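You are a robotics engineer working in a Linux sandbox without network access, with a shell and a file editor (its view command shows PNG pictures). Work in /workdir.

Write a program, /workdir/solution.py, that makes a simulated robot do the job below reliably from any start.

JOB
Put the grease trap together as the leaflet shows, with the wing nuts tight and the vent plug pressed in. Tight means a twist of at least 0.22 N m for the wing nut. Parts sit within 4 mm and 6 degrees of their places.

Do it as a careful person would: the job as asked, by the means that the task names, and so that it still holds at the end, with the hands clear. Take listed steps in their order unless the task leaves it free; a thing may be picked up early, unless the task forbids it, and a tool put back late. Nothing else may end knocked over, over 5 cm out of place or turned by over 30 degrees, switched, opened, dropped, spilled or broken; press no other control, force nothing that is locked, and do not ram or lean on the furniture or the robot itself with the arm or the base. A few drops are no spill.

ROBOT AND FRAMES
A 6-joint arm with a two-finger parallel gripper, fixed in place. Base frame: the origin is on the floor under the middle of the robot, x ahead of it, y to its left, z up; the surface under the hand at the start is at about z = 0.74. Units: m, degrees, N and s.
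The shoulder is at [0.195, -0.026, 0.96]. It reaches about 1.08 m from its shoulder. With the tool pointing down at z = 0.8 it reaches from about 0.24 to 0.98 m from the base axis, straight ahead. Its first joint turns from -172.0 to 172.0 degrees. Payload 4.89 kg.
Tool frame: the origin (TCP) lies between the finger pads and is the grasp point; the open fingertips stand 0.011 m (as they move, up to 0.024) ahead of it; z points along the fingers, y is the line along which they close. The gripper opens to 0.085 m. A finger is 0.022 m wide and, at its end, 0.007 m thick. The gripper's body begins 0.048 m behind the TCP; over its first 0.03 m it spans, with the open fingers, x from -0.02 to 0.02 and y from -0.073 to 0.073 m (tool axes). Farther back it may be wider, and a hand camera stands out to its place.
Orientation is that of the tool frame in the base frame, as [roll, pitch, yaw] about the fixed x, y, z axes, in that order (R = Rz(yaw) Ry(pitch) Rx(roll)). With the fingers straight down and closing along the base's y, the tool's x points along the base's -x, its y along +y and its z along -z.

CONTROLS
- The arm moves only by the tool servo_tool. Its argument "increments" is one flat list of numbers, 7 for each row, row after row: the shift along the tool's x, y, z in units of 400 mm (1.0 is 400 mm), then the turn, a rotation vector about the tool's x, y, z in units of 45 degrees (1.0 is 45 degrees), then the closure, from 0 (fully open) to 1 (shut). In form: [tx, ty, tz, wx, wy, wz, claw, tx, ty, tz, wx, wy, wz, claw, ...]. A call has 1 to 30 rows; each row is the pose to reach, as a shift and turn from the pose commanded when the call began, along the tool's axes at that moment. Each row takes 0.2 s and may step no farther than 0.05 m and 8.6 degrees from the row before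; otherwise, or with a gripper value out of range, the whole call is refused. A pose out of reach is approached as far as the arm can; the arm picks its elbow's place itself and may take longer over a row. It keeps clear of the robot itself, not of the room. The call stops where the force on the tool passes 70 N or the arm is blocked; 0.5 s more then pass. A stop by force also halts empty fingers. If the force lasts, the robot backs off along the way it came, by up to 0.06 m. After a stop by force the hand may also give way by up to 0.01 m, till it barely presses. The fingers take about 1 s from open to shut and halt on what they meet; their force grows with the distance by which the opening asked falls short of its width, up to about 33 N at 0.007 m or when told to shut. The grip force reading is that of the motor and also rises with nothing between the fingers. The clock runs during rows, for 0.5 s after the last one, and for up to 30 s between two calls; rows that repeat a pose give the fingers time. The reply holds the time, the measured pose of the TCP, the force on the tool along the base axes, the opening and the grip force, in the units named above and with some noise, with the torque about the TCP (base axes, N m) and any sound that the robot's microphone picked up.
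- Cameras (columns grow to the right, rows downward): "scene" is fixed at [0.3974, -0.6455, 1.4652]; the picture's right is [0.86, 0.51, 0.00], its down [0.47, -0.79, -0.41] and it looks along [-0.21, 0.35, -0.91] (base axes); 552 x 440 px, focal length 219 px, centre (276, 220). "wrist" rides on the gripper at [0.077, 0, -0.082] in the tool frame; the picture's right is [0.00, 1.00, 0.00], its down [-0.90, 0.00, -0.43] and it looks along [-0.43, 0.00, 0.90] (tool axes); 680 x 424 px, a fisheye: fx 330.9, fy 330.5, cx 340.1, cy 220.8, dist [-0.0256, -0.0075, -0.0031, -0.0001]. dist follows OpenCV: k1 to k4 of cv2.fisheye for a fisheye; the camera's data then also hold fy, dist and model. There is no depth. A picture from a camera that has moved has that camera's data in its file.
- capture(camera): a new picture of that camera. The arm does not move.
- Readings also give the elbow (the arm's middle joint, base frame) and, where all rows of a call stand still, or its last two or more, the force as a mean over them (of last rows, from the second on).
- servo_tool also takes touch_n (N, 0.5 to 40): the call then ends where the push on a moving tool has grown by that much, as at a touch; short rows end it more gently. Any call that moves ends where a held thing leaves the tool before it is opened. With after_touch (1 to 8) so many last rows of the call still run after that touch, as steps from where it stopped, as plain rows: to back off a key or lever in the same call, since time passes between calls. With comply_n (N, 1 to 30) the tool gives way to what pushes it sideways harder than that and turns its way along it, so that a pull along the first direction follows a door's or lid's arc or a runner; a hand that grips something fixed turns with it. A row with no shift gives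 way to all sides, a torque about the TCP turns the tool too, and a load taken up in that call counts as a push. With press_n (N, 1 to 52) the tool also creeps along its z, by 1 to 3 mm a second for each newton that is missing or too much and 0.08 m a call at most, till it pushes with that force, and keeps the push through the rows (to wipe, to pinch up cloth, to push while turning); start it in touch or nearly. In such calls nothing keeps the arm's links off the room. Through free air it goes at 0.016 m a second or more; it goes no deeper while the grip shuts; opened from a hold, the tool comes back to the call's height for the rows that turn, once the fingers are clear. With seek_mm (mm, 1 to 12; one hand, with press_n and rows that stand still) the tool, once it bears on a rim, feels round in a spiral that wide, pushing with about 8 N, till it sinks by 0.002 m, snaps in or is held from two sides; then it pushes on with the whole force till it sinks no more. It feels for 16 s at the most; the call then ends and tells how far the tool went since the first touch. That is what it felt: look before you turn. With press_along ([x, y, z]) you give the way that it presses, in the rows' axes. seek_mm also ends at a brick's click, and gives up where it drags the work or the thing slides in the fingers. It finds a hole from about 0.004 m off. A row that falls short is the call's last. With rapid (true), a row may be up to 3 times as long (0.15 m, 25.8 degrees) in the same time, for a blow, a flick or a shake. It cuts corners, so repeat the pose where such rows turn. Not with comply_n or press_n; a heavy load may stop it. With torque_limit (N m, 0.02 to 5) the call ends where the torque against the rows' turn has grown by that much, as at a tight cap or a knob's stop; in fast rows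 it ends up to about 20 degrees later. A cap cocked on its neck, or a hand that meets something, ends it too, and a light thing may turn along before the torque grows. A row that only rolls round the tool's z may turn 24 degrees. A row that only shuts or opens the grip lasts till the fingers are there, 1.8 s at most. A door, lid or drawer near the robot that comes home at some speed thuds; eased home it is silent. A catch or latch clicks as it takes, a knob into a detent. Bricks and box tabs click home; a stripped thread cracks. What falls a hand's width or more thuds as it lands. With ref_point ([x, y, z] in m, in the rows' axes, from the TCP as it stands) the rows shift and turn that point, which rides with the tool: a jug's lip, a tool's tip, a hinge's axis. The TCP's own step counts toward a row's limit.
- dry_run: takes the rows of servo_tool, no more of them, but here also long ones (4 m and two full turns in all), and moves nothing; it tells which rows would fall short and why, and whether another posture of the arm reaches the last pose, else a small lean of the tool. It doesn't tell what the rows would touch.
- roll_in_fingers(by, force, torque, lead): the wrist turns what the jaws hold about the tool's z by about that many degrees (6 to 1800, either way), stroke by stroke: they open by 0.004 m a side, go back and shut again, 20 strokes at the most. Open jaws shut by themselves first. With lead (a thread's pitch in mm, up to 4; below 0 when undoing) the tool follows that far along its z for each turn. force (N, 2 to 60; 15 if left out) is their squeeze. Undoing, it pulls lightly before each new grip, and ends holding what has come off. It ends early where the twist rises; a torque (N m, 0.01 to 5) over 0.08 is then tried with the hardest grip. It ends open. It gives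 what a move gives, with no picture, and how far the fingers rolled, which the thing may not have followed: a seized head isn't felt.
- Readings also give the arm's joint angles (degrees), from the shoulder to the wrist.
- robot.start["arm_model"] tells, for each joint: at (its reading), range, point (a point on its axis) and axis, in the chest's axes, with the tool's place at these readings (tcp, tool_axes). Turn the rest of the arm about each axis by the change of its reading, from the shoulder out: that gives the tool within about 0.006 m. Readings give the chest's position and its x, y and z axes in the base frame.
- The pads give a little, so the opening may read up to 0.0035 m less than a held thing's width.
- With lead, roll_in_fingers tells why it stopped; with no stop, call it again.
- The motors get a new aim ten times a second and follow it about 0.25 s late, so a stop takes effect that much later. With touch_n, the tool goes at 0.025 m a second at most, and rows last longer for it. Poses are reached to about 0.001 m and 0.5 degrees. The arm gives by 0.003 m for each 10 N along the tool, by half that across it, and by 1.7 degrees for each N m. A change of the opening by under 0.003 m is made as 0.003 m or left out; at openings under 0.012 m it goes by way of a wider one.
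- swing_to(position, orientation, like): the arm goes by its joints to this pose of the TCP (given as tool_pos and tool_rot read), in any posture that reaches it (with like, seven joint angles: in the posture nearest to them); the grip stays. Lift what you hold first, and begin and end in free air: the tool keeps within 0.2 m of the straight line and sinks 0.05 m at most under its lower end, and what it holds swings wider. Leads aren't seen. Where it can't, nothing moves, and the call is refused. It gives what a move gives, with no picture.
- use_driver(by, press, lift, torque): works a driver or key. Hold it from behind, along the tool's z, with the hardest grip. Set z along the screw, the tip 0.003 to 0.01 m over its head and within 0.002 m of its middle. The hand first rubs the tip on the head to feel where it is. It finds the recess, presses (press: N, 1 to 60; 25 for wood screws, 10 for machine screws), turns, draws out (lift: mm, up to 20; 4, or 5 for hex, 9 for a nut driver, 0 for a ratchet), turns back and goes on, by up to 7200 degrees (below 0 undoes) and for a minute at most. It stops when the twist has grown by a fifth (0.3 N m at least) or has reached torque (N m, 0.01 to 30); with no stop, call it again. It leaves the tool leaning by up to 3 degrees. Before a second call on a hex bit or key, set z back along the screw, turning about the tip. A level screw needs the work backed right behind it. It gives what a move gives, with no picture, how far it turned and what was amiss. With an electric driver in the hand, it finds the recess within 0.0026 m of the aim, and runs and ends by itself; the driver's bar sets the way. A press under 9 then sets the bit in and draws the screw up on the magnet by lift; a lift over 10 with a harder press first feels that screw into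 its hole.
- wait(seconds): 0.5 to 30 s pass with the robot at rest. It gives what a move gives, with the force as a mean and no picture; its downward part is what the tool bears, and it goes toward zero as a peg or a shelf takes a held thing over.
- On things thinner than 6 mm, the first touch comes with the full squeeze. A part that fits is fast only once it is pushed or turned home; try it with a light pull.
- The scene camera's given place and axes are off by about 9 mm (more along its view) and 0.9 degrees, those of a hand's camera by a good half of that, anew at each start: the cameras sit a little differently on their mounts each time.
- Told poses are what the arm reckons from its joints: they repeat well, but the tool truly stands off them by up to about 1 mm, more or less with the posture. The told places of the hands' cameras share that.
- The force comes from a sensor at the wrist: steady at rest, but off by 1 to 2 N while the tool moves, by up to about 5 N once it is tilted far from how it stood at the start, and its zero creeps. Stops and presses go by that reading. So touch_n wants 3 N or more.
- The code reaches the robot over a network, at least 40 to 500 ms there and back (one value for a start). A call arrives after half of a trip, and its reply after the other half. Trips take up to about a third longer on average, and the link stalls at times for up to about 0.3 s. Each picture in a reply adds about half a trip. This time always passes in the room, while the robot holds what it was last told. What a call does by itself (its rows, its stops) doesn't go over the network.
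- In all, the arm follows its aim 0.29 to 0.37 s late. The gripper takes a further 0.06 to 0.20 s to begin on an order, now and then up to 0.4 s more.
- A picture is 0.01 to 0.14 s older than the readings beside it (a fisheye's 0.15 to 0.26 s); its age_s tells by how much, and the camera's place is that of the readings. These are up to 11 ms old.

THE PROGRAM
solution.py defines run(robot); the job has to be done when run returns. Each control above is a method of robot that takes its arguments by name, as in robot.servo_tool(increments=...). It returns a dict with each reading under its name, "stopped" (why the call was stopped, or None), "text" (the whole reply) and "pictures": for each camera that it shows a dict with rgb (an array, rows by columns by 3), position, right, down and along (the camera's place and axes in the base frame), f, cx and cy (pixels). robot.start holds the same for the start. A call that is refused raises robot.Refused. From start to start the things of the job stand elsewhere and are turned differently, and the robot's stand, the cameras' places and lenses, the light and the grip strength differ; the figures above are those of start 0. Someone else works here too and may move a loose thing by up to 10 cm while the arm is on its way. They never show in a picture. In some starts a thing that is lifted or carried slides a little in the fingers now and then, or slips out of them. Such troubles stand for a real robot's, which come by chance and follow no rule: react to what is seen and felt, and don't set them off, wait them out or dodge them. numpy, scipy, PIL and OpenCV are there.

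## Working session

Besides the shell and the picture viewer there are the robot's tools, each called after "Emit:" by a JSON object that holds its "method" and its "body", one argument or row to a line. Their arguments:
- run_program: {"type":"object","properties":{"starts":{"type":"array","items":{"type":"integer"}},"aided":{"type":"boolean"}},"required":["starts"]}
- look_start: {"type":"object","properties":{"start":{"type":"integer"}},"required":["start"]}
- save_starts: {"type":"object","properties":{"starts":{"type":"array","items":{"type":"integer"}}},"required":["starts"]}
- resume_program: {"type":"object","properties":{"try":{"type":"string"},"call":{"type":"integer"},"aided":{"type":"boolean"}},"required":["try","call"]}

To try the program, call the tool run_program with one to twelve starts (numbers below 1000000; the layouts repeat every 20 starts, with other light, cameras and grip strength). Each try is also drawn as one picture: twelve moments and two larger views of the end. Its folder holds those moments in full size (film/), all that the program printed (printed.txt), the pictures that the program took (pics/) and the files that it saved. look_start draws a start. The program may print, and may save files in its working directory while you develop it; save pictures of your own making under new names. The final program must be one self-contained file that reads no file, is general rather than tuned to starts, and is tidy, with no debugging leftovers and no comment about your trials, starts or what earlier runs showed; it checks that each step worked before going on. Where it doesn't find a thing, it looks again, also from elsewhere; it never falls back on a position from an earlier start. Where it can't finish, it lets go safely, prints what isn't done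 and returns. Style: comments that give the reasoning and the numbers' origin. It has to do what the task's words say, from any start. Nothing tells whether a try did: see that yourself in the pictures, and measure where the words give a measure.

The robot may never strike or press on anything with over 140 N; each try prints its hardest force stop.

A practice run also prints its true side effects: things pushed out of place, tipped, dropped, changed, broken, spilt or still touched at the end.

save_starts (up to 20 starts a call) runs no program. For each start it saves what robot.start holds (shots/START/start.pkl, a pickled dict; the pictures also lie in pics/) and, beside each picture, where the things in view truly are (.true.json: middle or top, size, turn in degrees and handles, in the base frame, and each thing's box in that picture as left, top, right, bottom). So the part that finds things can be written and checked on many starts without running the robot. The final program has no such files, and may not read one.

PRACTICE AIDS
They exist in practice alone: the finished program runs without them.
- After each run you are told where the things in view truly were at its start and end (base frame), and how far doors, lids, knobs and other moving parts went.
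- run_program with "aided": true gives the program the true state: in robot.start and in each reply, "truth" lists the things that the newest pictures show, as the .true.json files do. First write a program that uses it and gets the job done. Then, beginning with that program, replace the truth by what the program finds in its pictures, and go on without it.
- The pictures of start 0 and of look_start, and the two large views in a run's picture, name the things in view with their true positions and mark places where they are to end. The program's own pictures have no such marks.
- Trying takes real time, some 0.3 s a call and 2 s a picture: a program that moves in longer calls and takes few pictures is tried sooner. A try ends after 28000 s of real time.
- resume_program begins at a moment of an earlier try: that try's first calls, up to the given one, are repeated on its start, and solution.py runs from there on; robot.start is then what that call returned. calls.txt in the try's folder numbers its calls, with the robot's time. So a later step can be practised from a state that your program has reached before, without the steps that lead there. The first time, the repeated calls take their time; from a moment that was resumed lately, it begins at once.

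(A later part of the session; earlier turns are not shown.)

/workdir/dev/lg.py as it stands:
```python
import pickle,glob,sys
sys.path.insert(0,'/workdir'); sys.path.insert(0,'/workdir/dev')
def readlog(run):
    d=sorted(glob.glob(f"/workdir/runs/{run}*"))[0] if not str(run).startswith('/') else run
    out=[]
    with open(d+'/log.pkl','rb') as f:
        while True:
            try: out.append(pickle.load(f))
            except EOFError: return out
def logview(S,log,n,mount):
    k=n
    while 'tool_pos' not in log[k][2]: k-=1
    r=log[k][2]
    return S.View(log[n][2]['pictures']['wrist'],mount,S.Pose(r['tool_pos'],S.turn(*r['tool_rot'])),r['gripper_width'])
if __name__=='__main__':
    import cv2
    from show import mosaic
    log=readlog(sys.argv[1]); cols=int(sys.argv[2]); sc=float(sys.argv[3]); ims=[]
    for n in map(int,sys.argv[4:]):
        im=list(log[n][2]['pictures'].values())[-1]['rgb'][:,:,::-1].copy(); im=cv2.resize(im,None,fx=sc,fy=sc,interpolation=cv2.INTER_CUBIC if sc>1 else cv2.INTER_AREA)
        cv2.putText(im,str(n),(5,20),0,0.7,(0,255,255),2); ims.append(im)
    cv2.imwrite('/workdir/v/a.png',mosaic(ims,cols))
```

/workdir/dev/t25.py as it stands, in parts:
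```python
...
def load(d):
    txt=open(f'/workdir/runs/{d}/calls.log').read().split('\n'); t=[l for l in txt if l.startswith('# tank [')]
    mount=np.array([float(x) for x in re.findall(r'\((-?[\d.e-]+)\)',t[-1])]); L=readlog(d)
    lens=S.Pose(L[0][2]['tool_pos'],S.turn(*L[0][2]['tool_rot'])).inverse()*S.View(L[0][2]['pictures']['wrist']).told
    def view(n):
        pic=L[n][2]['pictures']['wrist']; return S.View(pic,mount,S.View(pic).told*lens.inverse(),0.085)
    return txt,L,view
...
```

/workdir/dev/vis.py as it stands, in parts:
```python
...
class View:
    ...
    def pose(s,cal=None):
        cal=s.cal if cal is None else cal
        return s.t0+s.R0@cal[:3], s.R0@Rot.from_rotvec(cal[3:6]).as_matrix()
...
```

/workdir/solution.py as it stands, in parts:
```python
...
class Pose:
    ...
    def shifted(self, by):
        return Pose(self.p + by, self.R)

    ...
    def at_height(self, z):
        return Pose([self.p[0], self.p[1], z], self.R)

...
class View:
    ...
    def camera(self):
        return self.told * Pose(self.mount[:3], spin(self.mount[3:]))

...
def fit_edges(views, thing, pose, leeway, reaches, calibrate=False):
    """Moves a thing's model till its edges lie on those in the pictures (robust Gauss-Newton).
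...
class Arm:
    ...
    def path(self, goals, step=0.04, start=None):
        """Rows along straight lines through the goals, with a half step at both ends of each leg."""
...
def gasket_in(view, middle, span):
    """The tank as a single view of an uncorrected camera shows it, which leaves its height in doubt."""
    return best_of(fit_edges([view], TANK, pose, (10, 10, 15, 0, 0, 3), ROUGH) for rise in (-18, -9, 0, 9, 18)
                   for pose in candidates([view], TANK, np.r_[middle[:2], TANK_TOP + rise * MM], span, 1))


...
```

View /workdir/v/a.png

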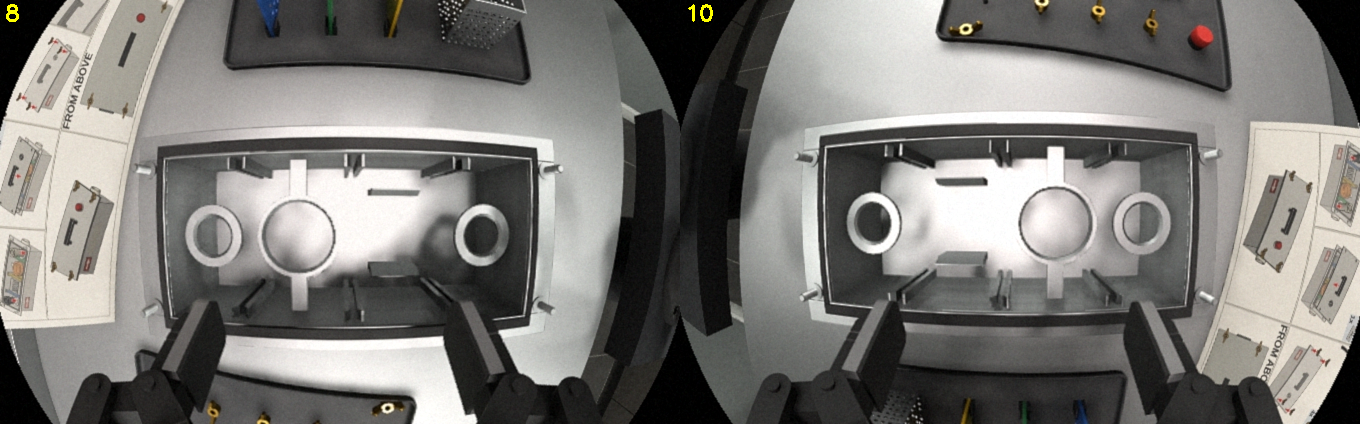

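```bash
cd /workdir/dev; nproc; cat > t32.py <<'EOF'
import sys, numpy as np, glob, pickle, os
sys.path.insert(0,'/workdir'); sys.path.insert(0,'/workdir/dev')
import solution as S
from lg import logview
from multiprocessing import Pool
S._say=lambda *a:None
def head(d,n=46):
    out=[]
    with open(d+'/log.pkl','rb') as f:
        while len(out)<n:
            try: out.append(pickle.load(f))
            except EOFError: break
    return out
SCH={'old':((8,6,4,3,2),(8,6,4,3,2)),'n3w8':((3,2),(8,6,4,3,2)),'n3w4':((3,2),(4,3,2,2)),'n4w5':((4,3,2),(5,4,3,2)),'n3w3':((3,2),(3,3,2,2)),'w4':((),(4,3,3,2,2))}
def one(a):
    d,k=a; log=head(d); caps=[n for n,(name,kw,_) in enumerate(log) if name=='capture']; mount=np.zeros(6)
    vs=[logview(S,log,n,mount) for n in caps[7*k:7*k+7]]; near=vs[3:5]
    line=[l for l in open(d+'/calls.log') if l.startswith('# tank above')][0]; mid=np.array([float(x) for x in line.split('[')[1].split()[:3]])/1000
    a,b=(S.gasket_in(v,mid,S.MOVED) for v in near); res=[]
    for name,(r1,r2) in SCH.items():
        mount[:]=0; tank=a.pose.shifted((b.pose.p-a.pose.p)/2).at_height(S.TANK_TOP); mount[:3]=(tank.p-a.pose.p)@near[0].camera.R
        for seen,r in (near,r1),(vs,r2):
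            if r: fit=S.fit_edges(seen,S.TANK,tank,(10,10,0.1,0,0,3),r,calibrate=True); tank=fit.pose.at_height(S.TANK_TOP)
        res.append((fit.support,mount.copy()))
    best=max(res,key=lambda r:r[0])
    return os.path.basename(d)+' z %.0f %.0f '%(a.pose.p[2]*1e3,b.pose.p[2]*1e3)+' '.join('%.2f(%.1f)'%(s,np.abs(m[:3]-best[1][:3]).max()*1e3) for s,m in res)
jobs=[(d,0) for d in sorted(glob.glob('/workdir/runs/01[2-9]*'))]+[('/workdir/runs/018_start70',1),('/workdir/runs/018_start70',2)]
print(list(SCH))
with Pool(4) as p:
    for r in p.imap(one,jobs): print(r)
EOF
OMP_NUM_THREADS=1 python t32.py
```

```text
2
['old', 'n3w8', 'n3w4', 'n4w5', 'n3w3', 'w4']
012_start20 z 847 847 0.98(0.0) 0.98(0.0) 0.97(0.0) 0.98(0.0) 0.97(0.0) 0.97(0.0)
012_start22 z 853 853 0.98(0.0) 0.98(0.0) 0.98(0.0) 0.98(0.0) 0.98(0.0) 0.98(0.0)
012_start23 z 845 845 0.98(0.0) 0.98(0.0) 0.98(0.0) 0.98(0.0) 0.98(0.0) 0.98(0.0)
012_start27 z 850 851 0.99(0.0) 0.99(0.0) 0.99(0.0) 0.99(0.0) 0.99(0.0) 0.99(0.0)
012_start32 z 850 850 0.99(0.0) 0.99(0.0) 0.99(0.0) 0.99(0.0) 0.99(0.0) 0.99(0.0)
012_start33 z 861 861 0.98(0.0) 0.98(0.0) 0.98(0.0) 0.98(0.0) 0.98(0.0) 0.98(0.0)
012_start34 z 846 846 0.98(0.0) 0.98(0.0) 0.98(0.0) 0.98(0.0) 0.98(0.0) 0.98(0.0)
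012_start35 z 856 856 0.97(0.0) 0.97(0.0) 0.97(0.0) 0.97(0.0) 0.97(0.0) 0.97(0.0)
012_start36 z 858 858 0.98(0.0) 0.98(0.0) 0.98(0.0) 0.98(0.0) 0.98(0.0) 0.98(0.0)
012_start37 z 854 855 0.97(0.0) 0.97(0.0) 0.98(0.0) 0.97(0.0) 0.98(0.0) 0.98(0.0)
012_start38 z 853 853 0.98(0.0) 0.98(0.0) 0.98(0.0) 0.98(0.0) 0.98(0.0) 0.98(0.0)
012_start39 z 848 849 0.99(0.0) 0.99(0.0) 0.99(0.0) 0.99(0.0) 0.99(0.0) 0.99(0.0)
013_start1 z 845 845 0.98(0.0) 0.98(0.0) 0.98(0.0) 0.98(0.0) 0.98(0.0) 0.98(0.0)
013_start10 z 857 857 0.98(0.0) 0.98(0.0) 0.98(0.0) 0.98(0.0) 0.98(0.0) 0.98(0.0)
013_start15 z 855 855 0.97(0.0) 0.97(0.0) 0.97(0.0) 0.97(0.0) 0.97(0.0) 0.97(0.0)
013_start20 z 847 847 0.98(0.0) 0.98(0.0) 0.98(0.0) 0.98(0.0) 0.98(0.0) 0.98(0.0)
013_start22 z 853 853 0.98(0.0) 0.98(0.0) 0.98(0.0) 0.98(0.0) 0.98(0.0) 0.98(0.0)
013_start32 z 850 850 0.99(0.0) 0.99(0.0) 0.99(0.0) 0.99(0.0) 0.99(0.0) 0.99(0.0)
014_start10 z 857 857 0.99(0.0) 0.99(0.0) 0.99(0.0) 0.99(0.0) 0.99(0.0) 0.99(0.0)
014_start16 z 857 858 0.96(0.0) 0.96(0.0) 0.96(0.0) 0.96(0.0) 0.96(0.0) 0.96(0.0)
014_start18 z 854 854 0.98(0.0) 0.98(0.0) 0.98(0.0) 0.98(0.0) 0.98(0.0) 0.98(0.0)
014_start22 z 853 853 0.99(0.0) 0.99(0.0) 0.99(0.0) 0.99(0.0) 0.99(0.0) 0.99(0.0)
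014_start32 z 850 850 0.99(0.0) 0.99(0.0) 0.99(0.0) 0.99(0.0) 0.99(0.0) 0.99(0.0)
014_start4 z 858 859 0.98(0.0) 0.98(0.0) 0.98(0.0) 0.98(0.0) 0.98(0.0) 0.98(0.0)
015_start14 z 846 846 0.98(0.0) 0.98(0.0) 0.98(0.0) 0.98(0.0) 0.98(0.0) 0.98(0.0)
015_start16 z 857 858 0.97(0.0) 0.97(0.0) 0.96(0.0) 0.97(0.0) 0.96(0.0) 0.96(0.0)
015_start18 z 854 854 0.99(0.0) 0.99(0.0) 0.99(0.0) 0.99(0.0) 0.99(0.0) 0.99(0.0)
015_start22 z 853 853 0.99(0.0) 0.99(0.0) 0.99(0.0) 0.99(0.0) 0.99(0.0) 0.98(0.0)
015_start32 z 850 849 0.99(0.0) 0.99(0.0) 0.99(0.0) 0.99(0.0) 0.99(0.0) 0.99(0.0)
016_start41 z 844 844 0.99(0.0) 0.99(0.0) 0.99(0.0) 0.99(0.0) 0.99(0.0) 0.99(0.0)
016_start44 z 845 845 0.98(0.0) 0.98(0.0) 0.98(0.0) 0.98(0.0) 0.98(0.0) 0.98(0.0)
016_start45 z 858 858 0.99(0.0) 0.99(0.0) 0.99(0.0) 0.99(0.0) 0.99(0.0) 0.99(0.0)
016_start46 z 852 852 0.99(0.0) 0.99(0.0) 0.99(0.0) 0.99(0.0) 0.99(0.0) 0.99(0.0)
016_start48 z 849 849 0.98(0.0) 0.98(0.0) 0.98(0.0) 0.98(0.0) 0.98(0.0) 0.98(0.0)
016_start49 z 851 851 0.98(0.0) 0.98(0.0) 0.98(0.0) 0.98(0.0) 0.98(0.0) 0.98(0.0)
016_start51 z 860 860 0.98(0.0) 0.98(0.0) 0.98(0.0) 0.98(0.0) 0.98(0.0) 0.98(0.0)
016_start53 z 855 855 0.98(0.0) 0.98(0.0) 0.98(0.0) 0.98(0.0) 0.98(0.0) 0.98(0.0)
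016_start54 z 855 855 0.98(0.0) 0.98(0.0) 0.98(0.0) 0.98(0.0) 0.98(0.0) 0.98(0.0)
016_start56 z 856 856 0.98(0.0) 0.98(0.0) 0.98(0.0) 0.98(0.0) 0.98(0.0) 0.98(0.0)multiprocessing.pool.RemoteTraceback: 
"""
Traceback (most recent call last):
  File "/workdir/dev/t32.py", line 17, in one
    vs=[logview(S,log,n,mount) for n in caps[7*k:7*k+7]]; near=vs[3:5]
        ~~~~~~~^^^^^^^^^^^^^^^
  File "/workdir/dev/lg.py", line 14, in logview
    return S.View(log[n][2]['pictures']['wrist'],mount,S.Pose(r['tool_pos'],S.turn(*r['tool_rot'])),r['gripper_width'])
                  ~~~~~~~~~~~~~~~~~~~~~^^^^^^^^^
KeyError: 'wrist'
"""

The above exception was the direct cause of the following exception:

Traceback (most recent call last):
  File "/workdir/dev/t32.py", line 30, in <module>
    for r in p.imap(one,jobs): print(r)
             ~~~~~~^^^^^^^^^^
KeyError: 'wrist'
```

```bash
cd /workdir/dev; ls; cat build.sh; wc -l p*.py; cat t32.py
```

```text
G10.pkl
build.sh
cl.py
dbg.py
e1.py
e10.py
e2.py
e3.py
e4.py
e5.py
e6.py
e7.py
e8.py
e9.py
ed.py
ev.sh
explib.py
hd.py
lg.py
m0.txt
m1.txt
mock.py
mounts.pkl
moved.py
old
ov.py
p1_geom.py
p2_view.py
p2b_search.py
p3_things.py
p4_arm.py
p5_find.py
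p6_job.py
shots.py
show.py
strip.py
t1.py
t10.py
t11.py
t12.py
t13.py
t14.py
t15.py
t16.py
t17.py
t18.py
t19.py
t2.py
t20.py
t21.py
t22.py
t23.py
t24.py
t25.py
t26.py
t27.py
t28.py
t29.py
t3.py
t30.py
t31.py
t32.py
t4.py
t5.py
t6.py
t7.py
t8.py
t9.py
vis.py
x1.py
x2.py
x3.py
x4.py
x5.py
#!/bin/bash
cd /workdir/dev; cat p1_geom.py p2_view.py p2b_search.py p3_things.py p4_arm.py p5_find.py p6_job.py $1 dbg.py > ../solution.py; python3 -m py_compile ../solution.py; python3 -m pyflakes ../solution.py 2>/dev/null
  245 p1_geom.py
  197 p2_view.py
   50 p2b_search.py
  159 p3_things.py
  160 p4_arm.py
  247 p5_find.py
  490 p6_job.py
 1548 total
import sys, numpy as np, glob, pickle, os
sys.path.insert(0,'/workdir'); sys.path.insert(0,'/workdir/dev')
import solution as S
from lg import logview
from multiprocessing import Pool
S._say=lambda *a:None
def head(d,n=46):
    out=[]
    with open(d+'/log.pkl','rb') as f:
        while len(out)<n:
            try: out.append(pickle.load(f))
            except EOFError: break
    return out
SCH={'old':((8,6,4,3,2),(8,6,4,3,2)),'n3w8':((3,2),(8,6,4,3,2)),'n3w4':((3,2),(4,3,2,2)),'n4w5':((4,3,2),(5,4,3,2)),'n3w3':((3,2),(3,3,2,2)),'w4':((),(4,3,3,2,2))}
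def one(a):
    d,k=a; log=head(d); caps=[n for n,(name,kw,_) in enumerate(log) if name=='capture']; mount=np.zeros(6)
    vs=[logview(S,log,n,mount) for n in caps[7*k:7*k+7]]; near=vs[3:5]
    line=[l for l in open(d+'/calls.log') if l.startswith('# tank above')][0]; mid=np.array([float(x) for x in line.split('[')[1].split()[:3]])/1000
    a,b=(S.gasket_in(v,mid,S.MOVED) for v in near); res=[]
    for name,(r1,r2) in SCH.items():
        mount[:]=0; tank=a.pose.shifted((b.pose.p-a.pose.p)/2).at_height(S.TANK_TOP); mount[:3]=(tank.p-a.pose.p)@near[0].camera.R
        for seen,r in (near,r1),(vs,r2):
            if r: fit=S.fit_edges(seen,S.TANK,tank,(10,10,0.1,0,0,3),r,calibrate=True); tank=fit.pose.at_height(S.TANK_TOP)
        res.append((fit.support,mount.copy()))
    best=max(res,key=lambda r:r[0])
    return os.path.basename(d)+' z %.0f %.0f '%(a.pose.p[2]*1e3,b.pose.p[2]*1e3)+' '.join('%.2f(%.1f)'%(s,np.abs(m[:3]-best[1][:3]).max()*1e3) for s,m in res)
jobs=[(d,0) for d in sorted(glob.glob('/workdir/runs/01[2-9]*'))]+[('/workdir/runs/018_start70',1),('/workdir/runs/018_start70',2)]
print(list(SCH))
with Pool(4) as p:
    for r in p.imap(one,jobs): print(r)
```

```bash
cd /workdir/dev; cat p1_geom.py p2_view.py
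```

```text
import copy
from itertools import combinations, product

import cv2
import numpy as np
from scipy.fft import fft2, ifft2, next_fast_len
from scipy.ndimage import map_coordinates
from scipy.optimize import least_squares
from scipy.spatial.transform import Rotation

MM = 0.001
UP = np.array([0.0, 0.0, 1.0])


# ----------------------------------------------------------------------------------------------
# Poses and shapes
# ----------------------------------------------------------------------------------------------

def turn(x=0.0, y=0.0, z=0.0):
    """Rotation matrix from degrees about the fixed x, y and z axes, in that order."""
    return Rotation.from_euler("xyz", [x, y, z], degrees=True).as_matrix()


def spin(vector):
    """Rotation matrix from a rotation vector in radians."""
    return cv2.Rodrigues(np.asarray(vector, float))[0]


def spin_of(matrix):
    return Rotation.from_matrix(matrix).as_rotvec()


def wrap(angle, period=360.0):
    return (angle + period / 2) % period - period / 2


def unit(vector):
    return vector / (np.linalg.norm(vector, axis=-1, keepdims=True) + 1e-12)


class Pose:
    """A place and an orientation. a * b chains two poses; pose(points) maps points out of it."""

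    def __init__(self, p=(0, 0, 0), R=None):
        self.p = np.array(p, float)
        self.R = np.eye(3) if R is None else np.array(R, float)

    def __call__(self, points):
        return np.asarray(points, float) @ self.R.T + self.p

    def __mul__(self, other):
        return Pose(self(other.p), self.R @ other.R)

    def inverse(self):
        return Pose(-self.p @ self.R, self.R.T)

    def shifted(self, by):
        return Pose(self.p + by, self.R)

    def raised(self, by):
        return self.shifted(UP * by)

    def turned(self, degrees):
        """Turned about its own z."""
        return Pose(self.p, self.R @ turn(z=degrees))

    def at_height(self, z):
        return Pose([self.p[0], self.p[1], z], self.R)

    @property
    def yaw(self):
        return np.degrees(np.arctan2(self.R[1, 0], self.R[0, 0]))

    @property
    def tilt(self):
        return np.degrees(np.arccos(np.clip(self.R[2, 2], -1, 1)))


def upright(p, yaw=0.0):
    return Pose(p, turn(z=yaw))


def box(x, y, z):
    """Corners of a box, from (low, high) in mm along each axis."""
    return np.array([(a, b, c) for a in x for b in y for c in z], float) * MM


def drum(radius, z, sides=24):
    """Corners of an upright cylinder, from its radius and (low, high) in mm."""
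    a = np.arange(sides) * 2 * np.pi / sides
    return np.array([(radius * np.cos(t), radius * np.sin(t), h) for h in z for t in a]) * MM


class Edges:
    """Points along edges, with their directions. Outlines run counter-clockwise seen from above;
    sign is +1 where the outside is the brighter side, -1 where it is darker, 0 where it may be either."""

    def __init__(self, points, along, sign):
        self.points, self.along = np.reshape(points, (-1, 3)), np.reshape(along, (-1, 3))
        self.sign = np.broadcast_to(sign, len(self.points)).astype(float)

    def __add__(self, other):
        return Edges(np.vstack([self.points, other.points]), np.vstack([self.along, other.along]),
                     np.r_[self.sign, other.sign])

    def where(self, keep):
        return Edges(self.points[keep], self.along[keep], self.sign[keep])


NO_EDGES = Edges([], [], 0)


def line(a, b, sign, step):
    count = max(1, int(round(np.linalg.norm(b - a) / step)))
    share = (np.arange(count) + 0.5) / count
    return Edges(a + share[:, None] * (b - a), np.tile(unit(b - a), (count, 1)), sign)


def rectangle(half_x, half_y, z, sign, step=4):
    corners = np.array([(half_x, -half_y, z), (half_x, half_y, z), (-half_x, half_y, z), (-half_x, -half_y, z)]) * MM
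    return sum((line(corners[i - 1], corners[i], sign, step * MM) for i in range(4)), NO_EDGES)


def circle(x, y, z, radius, sign, count=32):
    a = np.arange(count) * 2 * np.pi / count
    points = np.c_[x + radius * np.cos(a), y + radius * np.sin(a), np.full(count, z)] * MM
    return Edges(points, np.c_[-np.sin(a), np.cos(a), 0 * a], sign)


def blocked(eye, points, boxes, margin):
    """Whether the sight line from eye to each point passes through one of the axis-parallel boxes."""
    ray = points - eye
    ray = np.where(np.abs(ray) < 1e-9, 1e-9, ray)
    hit = np.zeros(len(points), bool)
    for corners in boxes:
        a, b = (corners.min(0) - margin - eye) / ray, (corners.max(0) + margin - eye) / ray
        enter, leave = np.minimum(a, b).max(1), np.maximum(a, b).min(1)
        hit |= (enter < leave) & (enter < 1) & (leave > 0)
    return hit


# ----------------------------------------------------------------------------------------------
# The hand and the arm's reach
# ----------------------------------------------------------------------------------------------

FULL_OPENING = 0.085
HAND_CAMERA = np.array([0.077, 0.0, -0.082])       # place and axis in the tool frame, from the data sheet
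CAMERA_AXIS = np.array([-0.43, 0.0, 0.903])
FINGERS_DOWN = np.diag([-1.0, 1.0, -1.0])


def hand_rotation(yaw, pitch=0.0):
    """Fingers down, with the hand camera looking toward yaw; at a pitch of -25 it looks straight down."""
    return turn(y=-pitch, z=yaw) @ FINGERS_DOWN


def hand_yaw(R):
    return np.degrees(np.arctan2(-R[0, 1], R[1, 1]))


def finger_reach(opening):
    """How far the fingertips stand ahead of the TCP. They swing on 57 mm links, which gives
    the data sheet's 11 mm when open and 24 mm when shut."""
    return np.sqrt(0.0572 ** 2 - (opening / 2 - 0.0049) ** 2) - 0.0328


def pinch(point, width, yaw, pitch):
    """The tool's pose for a grip of that width on the point, which comes to lie 7 mm up the pads."""
    R = hand_rotation(yaw, pitch)
    return Pose(point - R[:, 2] * (finger_reach(width) - 7 * MM), R)


def finger_boxes(opening):
    """Pads, finger backs and knuckles as boxes in the tool frame."""
    y, tip = opening / 2 / MM, finger_reach(opening) / MM
    one = [box((-11, 11), (y, y + 7.5), (tip - 38, tip)),
           box((-8, 8), (y + 7, y + 13), (tip - 38, tip - 16)),
           box((-19, 19), (y - 1, y + 18), (tip - 62, tip - 37)),
           box((-14, 14), (y + 10, y + 33), (tip - 62, tip - 30)),
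           box((-20, 20), (min(y - 1, 12), max(y + 33, 65)), (-100, -36 - 0.1 * y))]
    return one + [corners * [1, -1, 1] for corners in one]


def hand_points(opening):
    """Points along the hand's outer edges, 6 mm apart: fingers, round body, the block on its back, camera."""
    points = [drum(39, np.arange(-150, -60, 10))]
    for corners in finger_boxes(opening) + [box((-60, -30), (-22, 22), (-120, -70)), box((30, 104), (-25, 25), (-125, -66))]:
        points.append(corners)
        points += [line(a, b, 0, 6 * MM).points for a, b in combinations(corners, 2) if (a != b).sum() == 1]
    return np.vstack(points)


def gap(points, pose, corners):
    """The least distance from the points to the block under a thing's top (negative inside it)."""
    local = pose.inverse()(points)
    out = np.maximum(local - corners.max(0), (corners.min(0) - local) * [1, 1, 0] - UP)
    return (np.linalg.norm(np.maximum(out, 0), axis=1) + np.minimum(out.max(1), 0)).min()


# The arm, from its model: the first joint's axis at shoulder height, the wrist's offsets and,
# a little short of the 0.817 m of the straight arm, the farthest that the wrist is asked to go.
SHOULDER = np.array([0.06, 0.0, 0.96])
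WRIST_BACK, WRIST_SIDE, WRIST_OUT = 0.242, 0.134, 0.100
WRIST_GIRTH = 0.065      # how far the housings stand out around the wrist's joints
STRETCH = 0.803
WRIST_RANGE = 168      # the last joint stops at 175 degrees


def wrist_joints(hand):
    """For a pose of the tool: the places of the wrist's three bends, from the hand inward, and the arm's heading."""
    first = hand([0, 0, -WRIST_BACK])
    x, y, _ = first - SHOULDER
    heading = np.arctan2(y, x) - np.arcsin(min(1.0, WRIST_SIDE / np.hypot(x, y)))
    left = np.array([-np.sin(heading), np.cos(heading), 0])
    second = first - WRIST_OUT * unit(np.cross(hand.R[:, 2], left))
    return np.array([first, second, second - WRIST_SIDE * left]), np.degrees(heading)


def posture(hand):
    """For a pose of the tool: how far the arm is stretched, its heading, and the last joint's angle."""
    (first, second, third), heading = wrist_joints(hand)
    x, y, _ = (first - second) @ hand.R
    return np.linalg.norm(third - SHOULDER), heading, np.degrees(np.arctan2(y, -x))


def wrist_angle(hand):
    return posture(hand)[2]


def within_reach(hand):
    """The pose, drawn in toward the robot as far as need be."""
    for _ in range(3):
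        stretch, heading, _ = posture(hand)
        hand = hand.shifted(turn(z=heading) @ [min(0.0, STRETCH - stretch), 0, 0])
    return hand


def viewpoint(target, distance, yaw, pitch):
    """A pose from which the hand camera looks at the target, with the yaw eased off the wrist's stop."""
    for _ in range(2):
        R = hand_rotation(yaw, pitch)
        hand = Pose(target - R @ (HAND_CAMERA + distance * CAMERA_AXIS), R)
        angle = wrist_angle(hand)
        yaw += angle - np.clip(angle, 5 - WRIST_RANGE, WRIST_RANGE - 5)
    return hand


# ----------------------------------------------------------------------------------------------
# Pictures
# ----------------------------------------------------------------------------------------------

# Middle hue and half width of each paint, in degrees, after white balance.
HUES = {"red": (0, 11), "orange": (21, 11), "yellow": (44, 12), "brass": (43, 16), "green": (138, 35),
        "blue": (219, 20)}


class View:
    """One picture with its camera. mount is the hand camera's correction (shift and rotation vector
    in its own axes); all of that camera's views share the one array."""

    def __init__(self, picture, mount=None, tool=None, opening=FULL_OPENING):
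        self.picture, self.tool, self.screens = picture, tool, finger_boxes(opening)
        self.mount = np.zeros(6) if mount is None else mount
        u, _, vt = np.linalg.svd(np.stack([picture["right"], picture["down"], picture["along"]], 1))
        self.told = Pose(picture["position"], u @ vt)
        self.fisheye = picture.get("model") == "fisheye"
        self.focal = np.array([picture["f"], picture.get("fy", picture["f"])])
        self.centre = np.array([picture["cx"], picture["cy"]]) - 0.5
        self.size = np.array(picture["rgb"].shape[1::-1])
        self.channels = {}

    @property
    def camera(self):
        return self.told * Pose(self.mount[:3], spin(self.mount[3:]))

    def bend(self, angle):
        k, a2 = self.picture["dist"], angle * angle
        return angle * (1 + a2 * (k[0] + a2 * (k[1] + a2 * (k[2] + a2 * k[3]))))

    def project(self, points):
        q = self.camera.inverse()(points)
        if self.fisheye:
            r = np.hypot(q[..., 0], q[..., 1]) + 1e-12
            scale = self.bend(np.minimum(np.arctan2(r, q[..., 2]), 1.5)) / r
        else:
            scale = 1 / np.maximum(q[..., 2], 1e-3)
        return q[..., :2] * scale[..., None] * self.focal + self.centre

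    def rays(self, pixels):
        q = (np.reshape(pixels, (-1, 2)) - self.centre) / self.focal
        if not self.fisheye:
            return unit(np.c_[q, np.ones(len(q))]) @ self.camera.R.T
        r = np.linalg.norm(q, axis=1)
        angle = r.copy()
        for _ in range(6):
            angle += r - self.bend(angle)
        return np.c_[unit(q) * np.sin(angle)[:, None], np.cos(angle)] @ self.camera.R.T

    def on_level(self, pixels, z):
        """Where the pixels' sight lines meet the level z."""
        eye, rays = self.camera.p, self.rays(pixels)
        return eye + rays * ((z - eye[2]) / np.minimum(rays[:, 2], -1e-3))[:, None]

    def shows(self, points, margin=1.5 * MM):
        """Whether points lie in the picture (the fisheye's is a disc) and aren't behind the fingers."""
        pixels = self.project(points)
        inside = ((pixels > 3) & (pixels < self.size - 4)).all(1)
        if self.fisheye:
            inside &= np.linalg.norm(pixels - self.centre, axis=1) < 0.47 * self.size[0]
        if self.tool is not None:
            back = self.tool.inverse()
            inside &= ~blocked(back(self.camera.p), back(points), self.screens, margin)
        return inside

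    def behind(self, screens):
        """This view, less what lies behind these boxes in the tool frame, in place of the fingers."""
        view = copy.copy(self)
        view.screens = screens
        return view

    def balanced(self):
        """The picture without its colour cast. Most of the room is grey, so the median tint is the cast."""
        if "rgb" not in self.channels:
            rgb = cv2.GaussianBlur(self.picture["rgb"].astype(np.float32), (0, 0), 0.7)
            mid = rgb[(rgb.min(2) > 35) & (rgb.max(2) < 235)]
            tint = np.median(mid / mid.mean(1, keepdims=True), 0) if len(mid) > 100 else np.ones(3)
            self.channels["rgb"] = (rgb / tint).astype(np.float32)
        return self.channels["rgb"]

    def channel(self, name):
        """The brightness for "grey"; for a paint's name, how strongly each pixel is coloured with it.
        That strength mixes linearly in the blur, so its steepest step lies on the true contour."""
        if name not in self.channels:
            if name == "grey":
                image = cv2.GaussianBlur(self.picture["rgb"].astype(np.float32).mean(2), (0, 0), 0.6)
            else:
                hue, saturation, value = cv2.split(cv2.cvtColor(self.balanced(), cv2.COLOR_RGB2HSV))
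                middle, width = HUES[name]
                near = np.clip((1.5 * width - np.abs(wrap(hue - middle))) / (0.5 * width), 0, 1)
                image = near * saturation * value
            self.channels[name] = image.astype(np.float32)
        return self.channels[name]


def silhouette(eye, pose, solids, step):
    """The outer contour of a union of convex solids as it is seen from eye, in the thing's own frame."""
    eye = pose.inverse()(eye)
    ahead = unit(np.vstack(solids).mean(0) - eye)
    right = unit(np.cross(ahead, np.eye(3)[np.argmin(np.abs(ahead))]))
    frame = np.stack([right, np.cross(right, ahead)], 1)

    def flat(points):
        return ((points - eye) @ frame / np.maximum((points - eye) @ ahead, 1e-3)[:, None] * 1000).astype(np.float32)

    orders = [cv2.convexHull(flat(s), returnPoints=False)[:, 0] for s in solids]
    hulls = [flat(s)[order] for s, order in zip(solids, orders)]
    contour = NO_EDGES
    for i, (solid, order) in enumerate(zip(solids, orders)):
        edges = sum((line(solid[a], solid[b], -1, step) for a, b in zip(np.roll(order, 1), order)), NO_EDGES)
        for j, hull in enumerate(hulls):
            if j != i:
                edges = edges.where([cv2.pointPolygonTest(hull, (float(u), float(v)), True) < -2
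                                     for u, v in flat(edges.points)])
        contour += edges
    return contour


class Trace:
    """A model's edges in one view, each matched with the steepest step within reach pixels across it."""

    def __init__(self, view, pose, edges, channel, reach):
        self.view = view
        edges = edges.where(view.shows(pose(edges.points)))
        self.edges = edges
        points = pose(edges.points)
        at = view.project(points)
        along = unit(view.project(points + 1e-4 * edges.along @ pose.R.T) - at)
        self.across = np.c_[-along[:, 1], along[:, 0]]
        offsets = np.arange(-reach - 1, reach + 1.01, 0.5)
        grid = (at[:, None, None] + offsets[None, :, None, None] * self.across[:, None, None]
                + np.array([-1, 0, 1])[None, None, :, None] * along[:, None, None])
        profile = map_coordinates(view.channel(channel), [grid[..., 1], grid[..., 0]], order=1, mode="nearest").mean(2)
        slope, offsets = profile[:, 2:] - profile[:, :-2], offsets[1:-1]
        slope = np.where(edges.sign[:, None] == 0, np.abs(slope), slope * edges.sign[:, None])
        peak = np.zeros_like(slope)
        peak[:, 1:-1] = (slope[:, 1:-1] >= slope[:, :-2]) & (slope[:, 1:-1] > slope[:, 2:])
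        # The root and the fall-off let a fair step near the model win over a glaring one farther off.
        merit = peak * np.sqrt(np.maximum(slope, 0)) * (1 - 0.5 * (offsets / (reach + 1)) ** 2)
        k, i = np.clip(merit.argmax(1), 1, len(offsets) - 2), np.arange(len(at))
        before, top, after = slope[i, k - 1], slope[i, k], slope[i, k + 1]
        shift = np.clip(0.25 * (before - after) / np.minimum(before - 2 * top + after, -1e-6), -0.5, 0.5)
        self.found = at + (offsets[k] + shift)[:, None] * self.across
        self.weight = np.clip((top - 2.0) / 4.0, 0, 1) * peak[i, k]      # steps under 2 grey levels are grain

    def misses(self, pose):
        return ((self.view.project(pose(self.edges.points)) - self.found) * self.across).sum(1)


class Fit:
    """A fitted pose. support is the share of the visible edge points that lie on an edge of the picture."""

    def __init__(self, pose, traces, agree):
        self.pose, self.traces = pose, traces
        self.count = sum(len(a) for a in agree)
        self.support = sum(a.sum() for a in agree) / max(self.count, 1)


def fit_edges(views, thing, pose, leeway, reaches, calibrate=False):
    """Moves a thing's model till its edges lie on those in the pictures (robust Gauss-Newton).
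    leeway: how far it may be off along and about its own x, y, z (mm, degrees). reaches: the search
    width in pixels of each round. With calibrate, the hand camera's mount is fitted as well."""
    mount = views[0].mount
    start = mount.copy()
    # The seventh unknown is the blur's bias: it moves every edge toward its dark side by part of a pixel.
    scale = np.r_[np.array(leeway[:3]) * MM, np.radians(leeway[3:]), 0.3]
    if calibrate:
        scale = np.r_[scale, [8 * MM] * 3, [np.radians(0.9)] * 3]      # the data sheet's mount errors
    free = np.flatnonzero(scale)
    x = np.zeros(len(scale))

    def placed(x):
        if calibrate:
            mount[:] = x[7:] * scale[7:] + start
        return pose * Pose(x[:3] * scale[:3], spin(x[3:6] * scale[3:6]))

    def misses(x):
        now = placed(x)
        return np.concatenate([t.misses(now) + t.edges.sign * x[6] * -scale[6] for t in traces])

    for reach in reaches:
        now = placed(x)
        traces = [Trace(view, now, edges, channel, reach) for view in views
                  for edges, channel in thing.outlines(view, now)]
        weight = np.concatenate([t.weight for t in traces])
        for _ in range(4):
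            miss = misses(x)
            slopes = np.stack([(misses(x + 1e-3 * np.eye(len(x))[k]) - miss) / 1e-3 for k in free], 1)
            # Neighbouring points share their errors, so each counts as if it were good to 1 pixel only.
            w = weight / (1 + (miss / max(0.5, reach / 4)) ** 2)
            x[free] -= np.linalg.solve(slopes.T * w @ slopes + np.eye(len(free)), slopes.T * w @ miss + x[free])
    agree = (np.abs(misses(x)) < 1.0) & (weight > 0.2)
    return Fit(placed(x), traces, np.split(agree, np.cumsum([len(t.weight) for t in traces])[:-1]))
```

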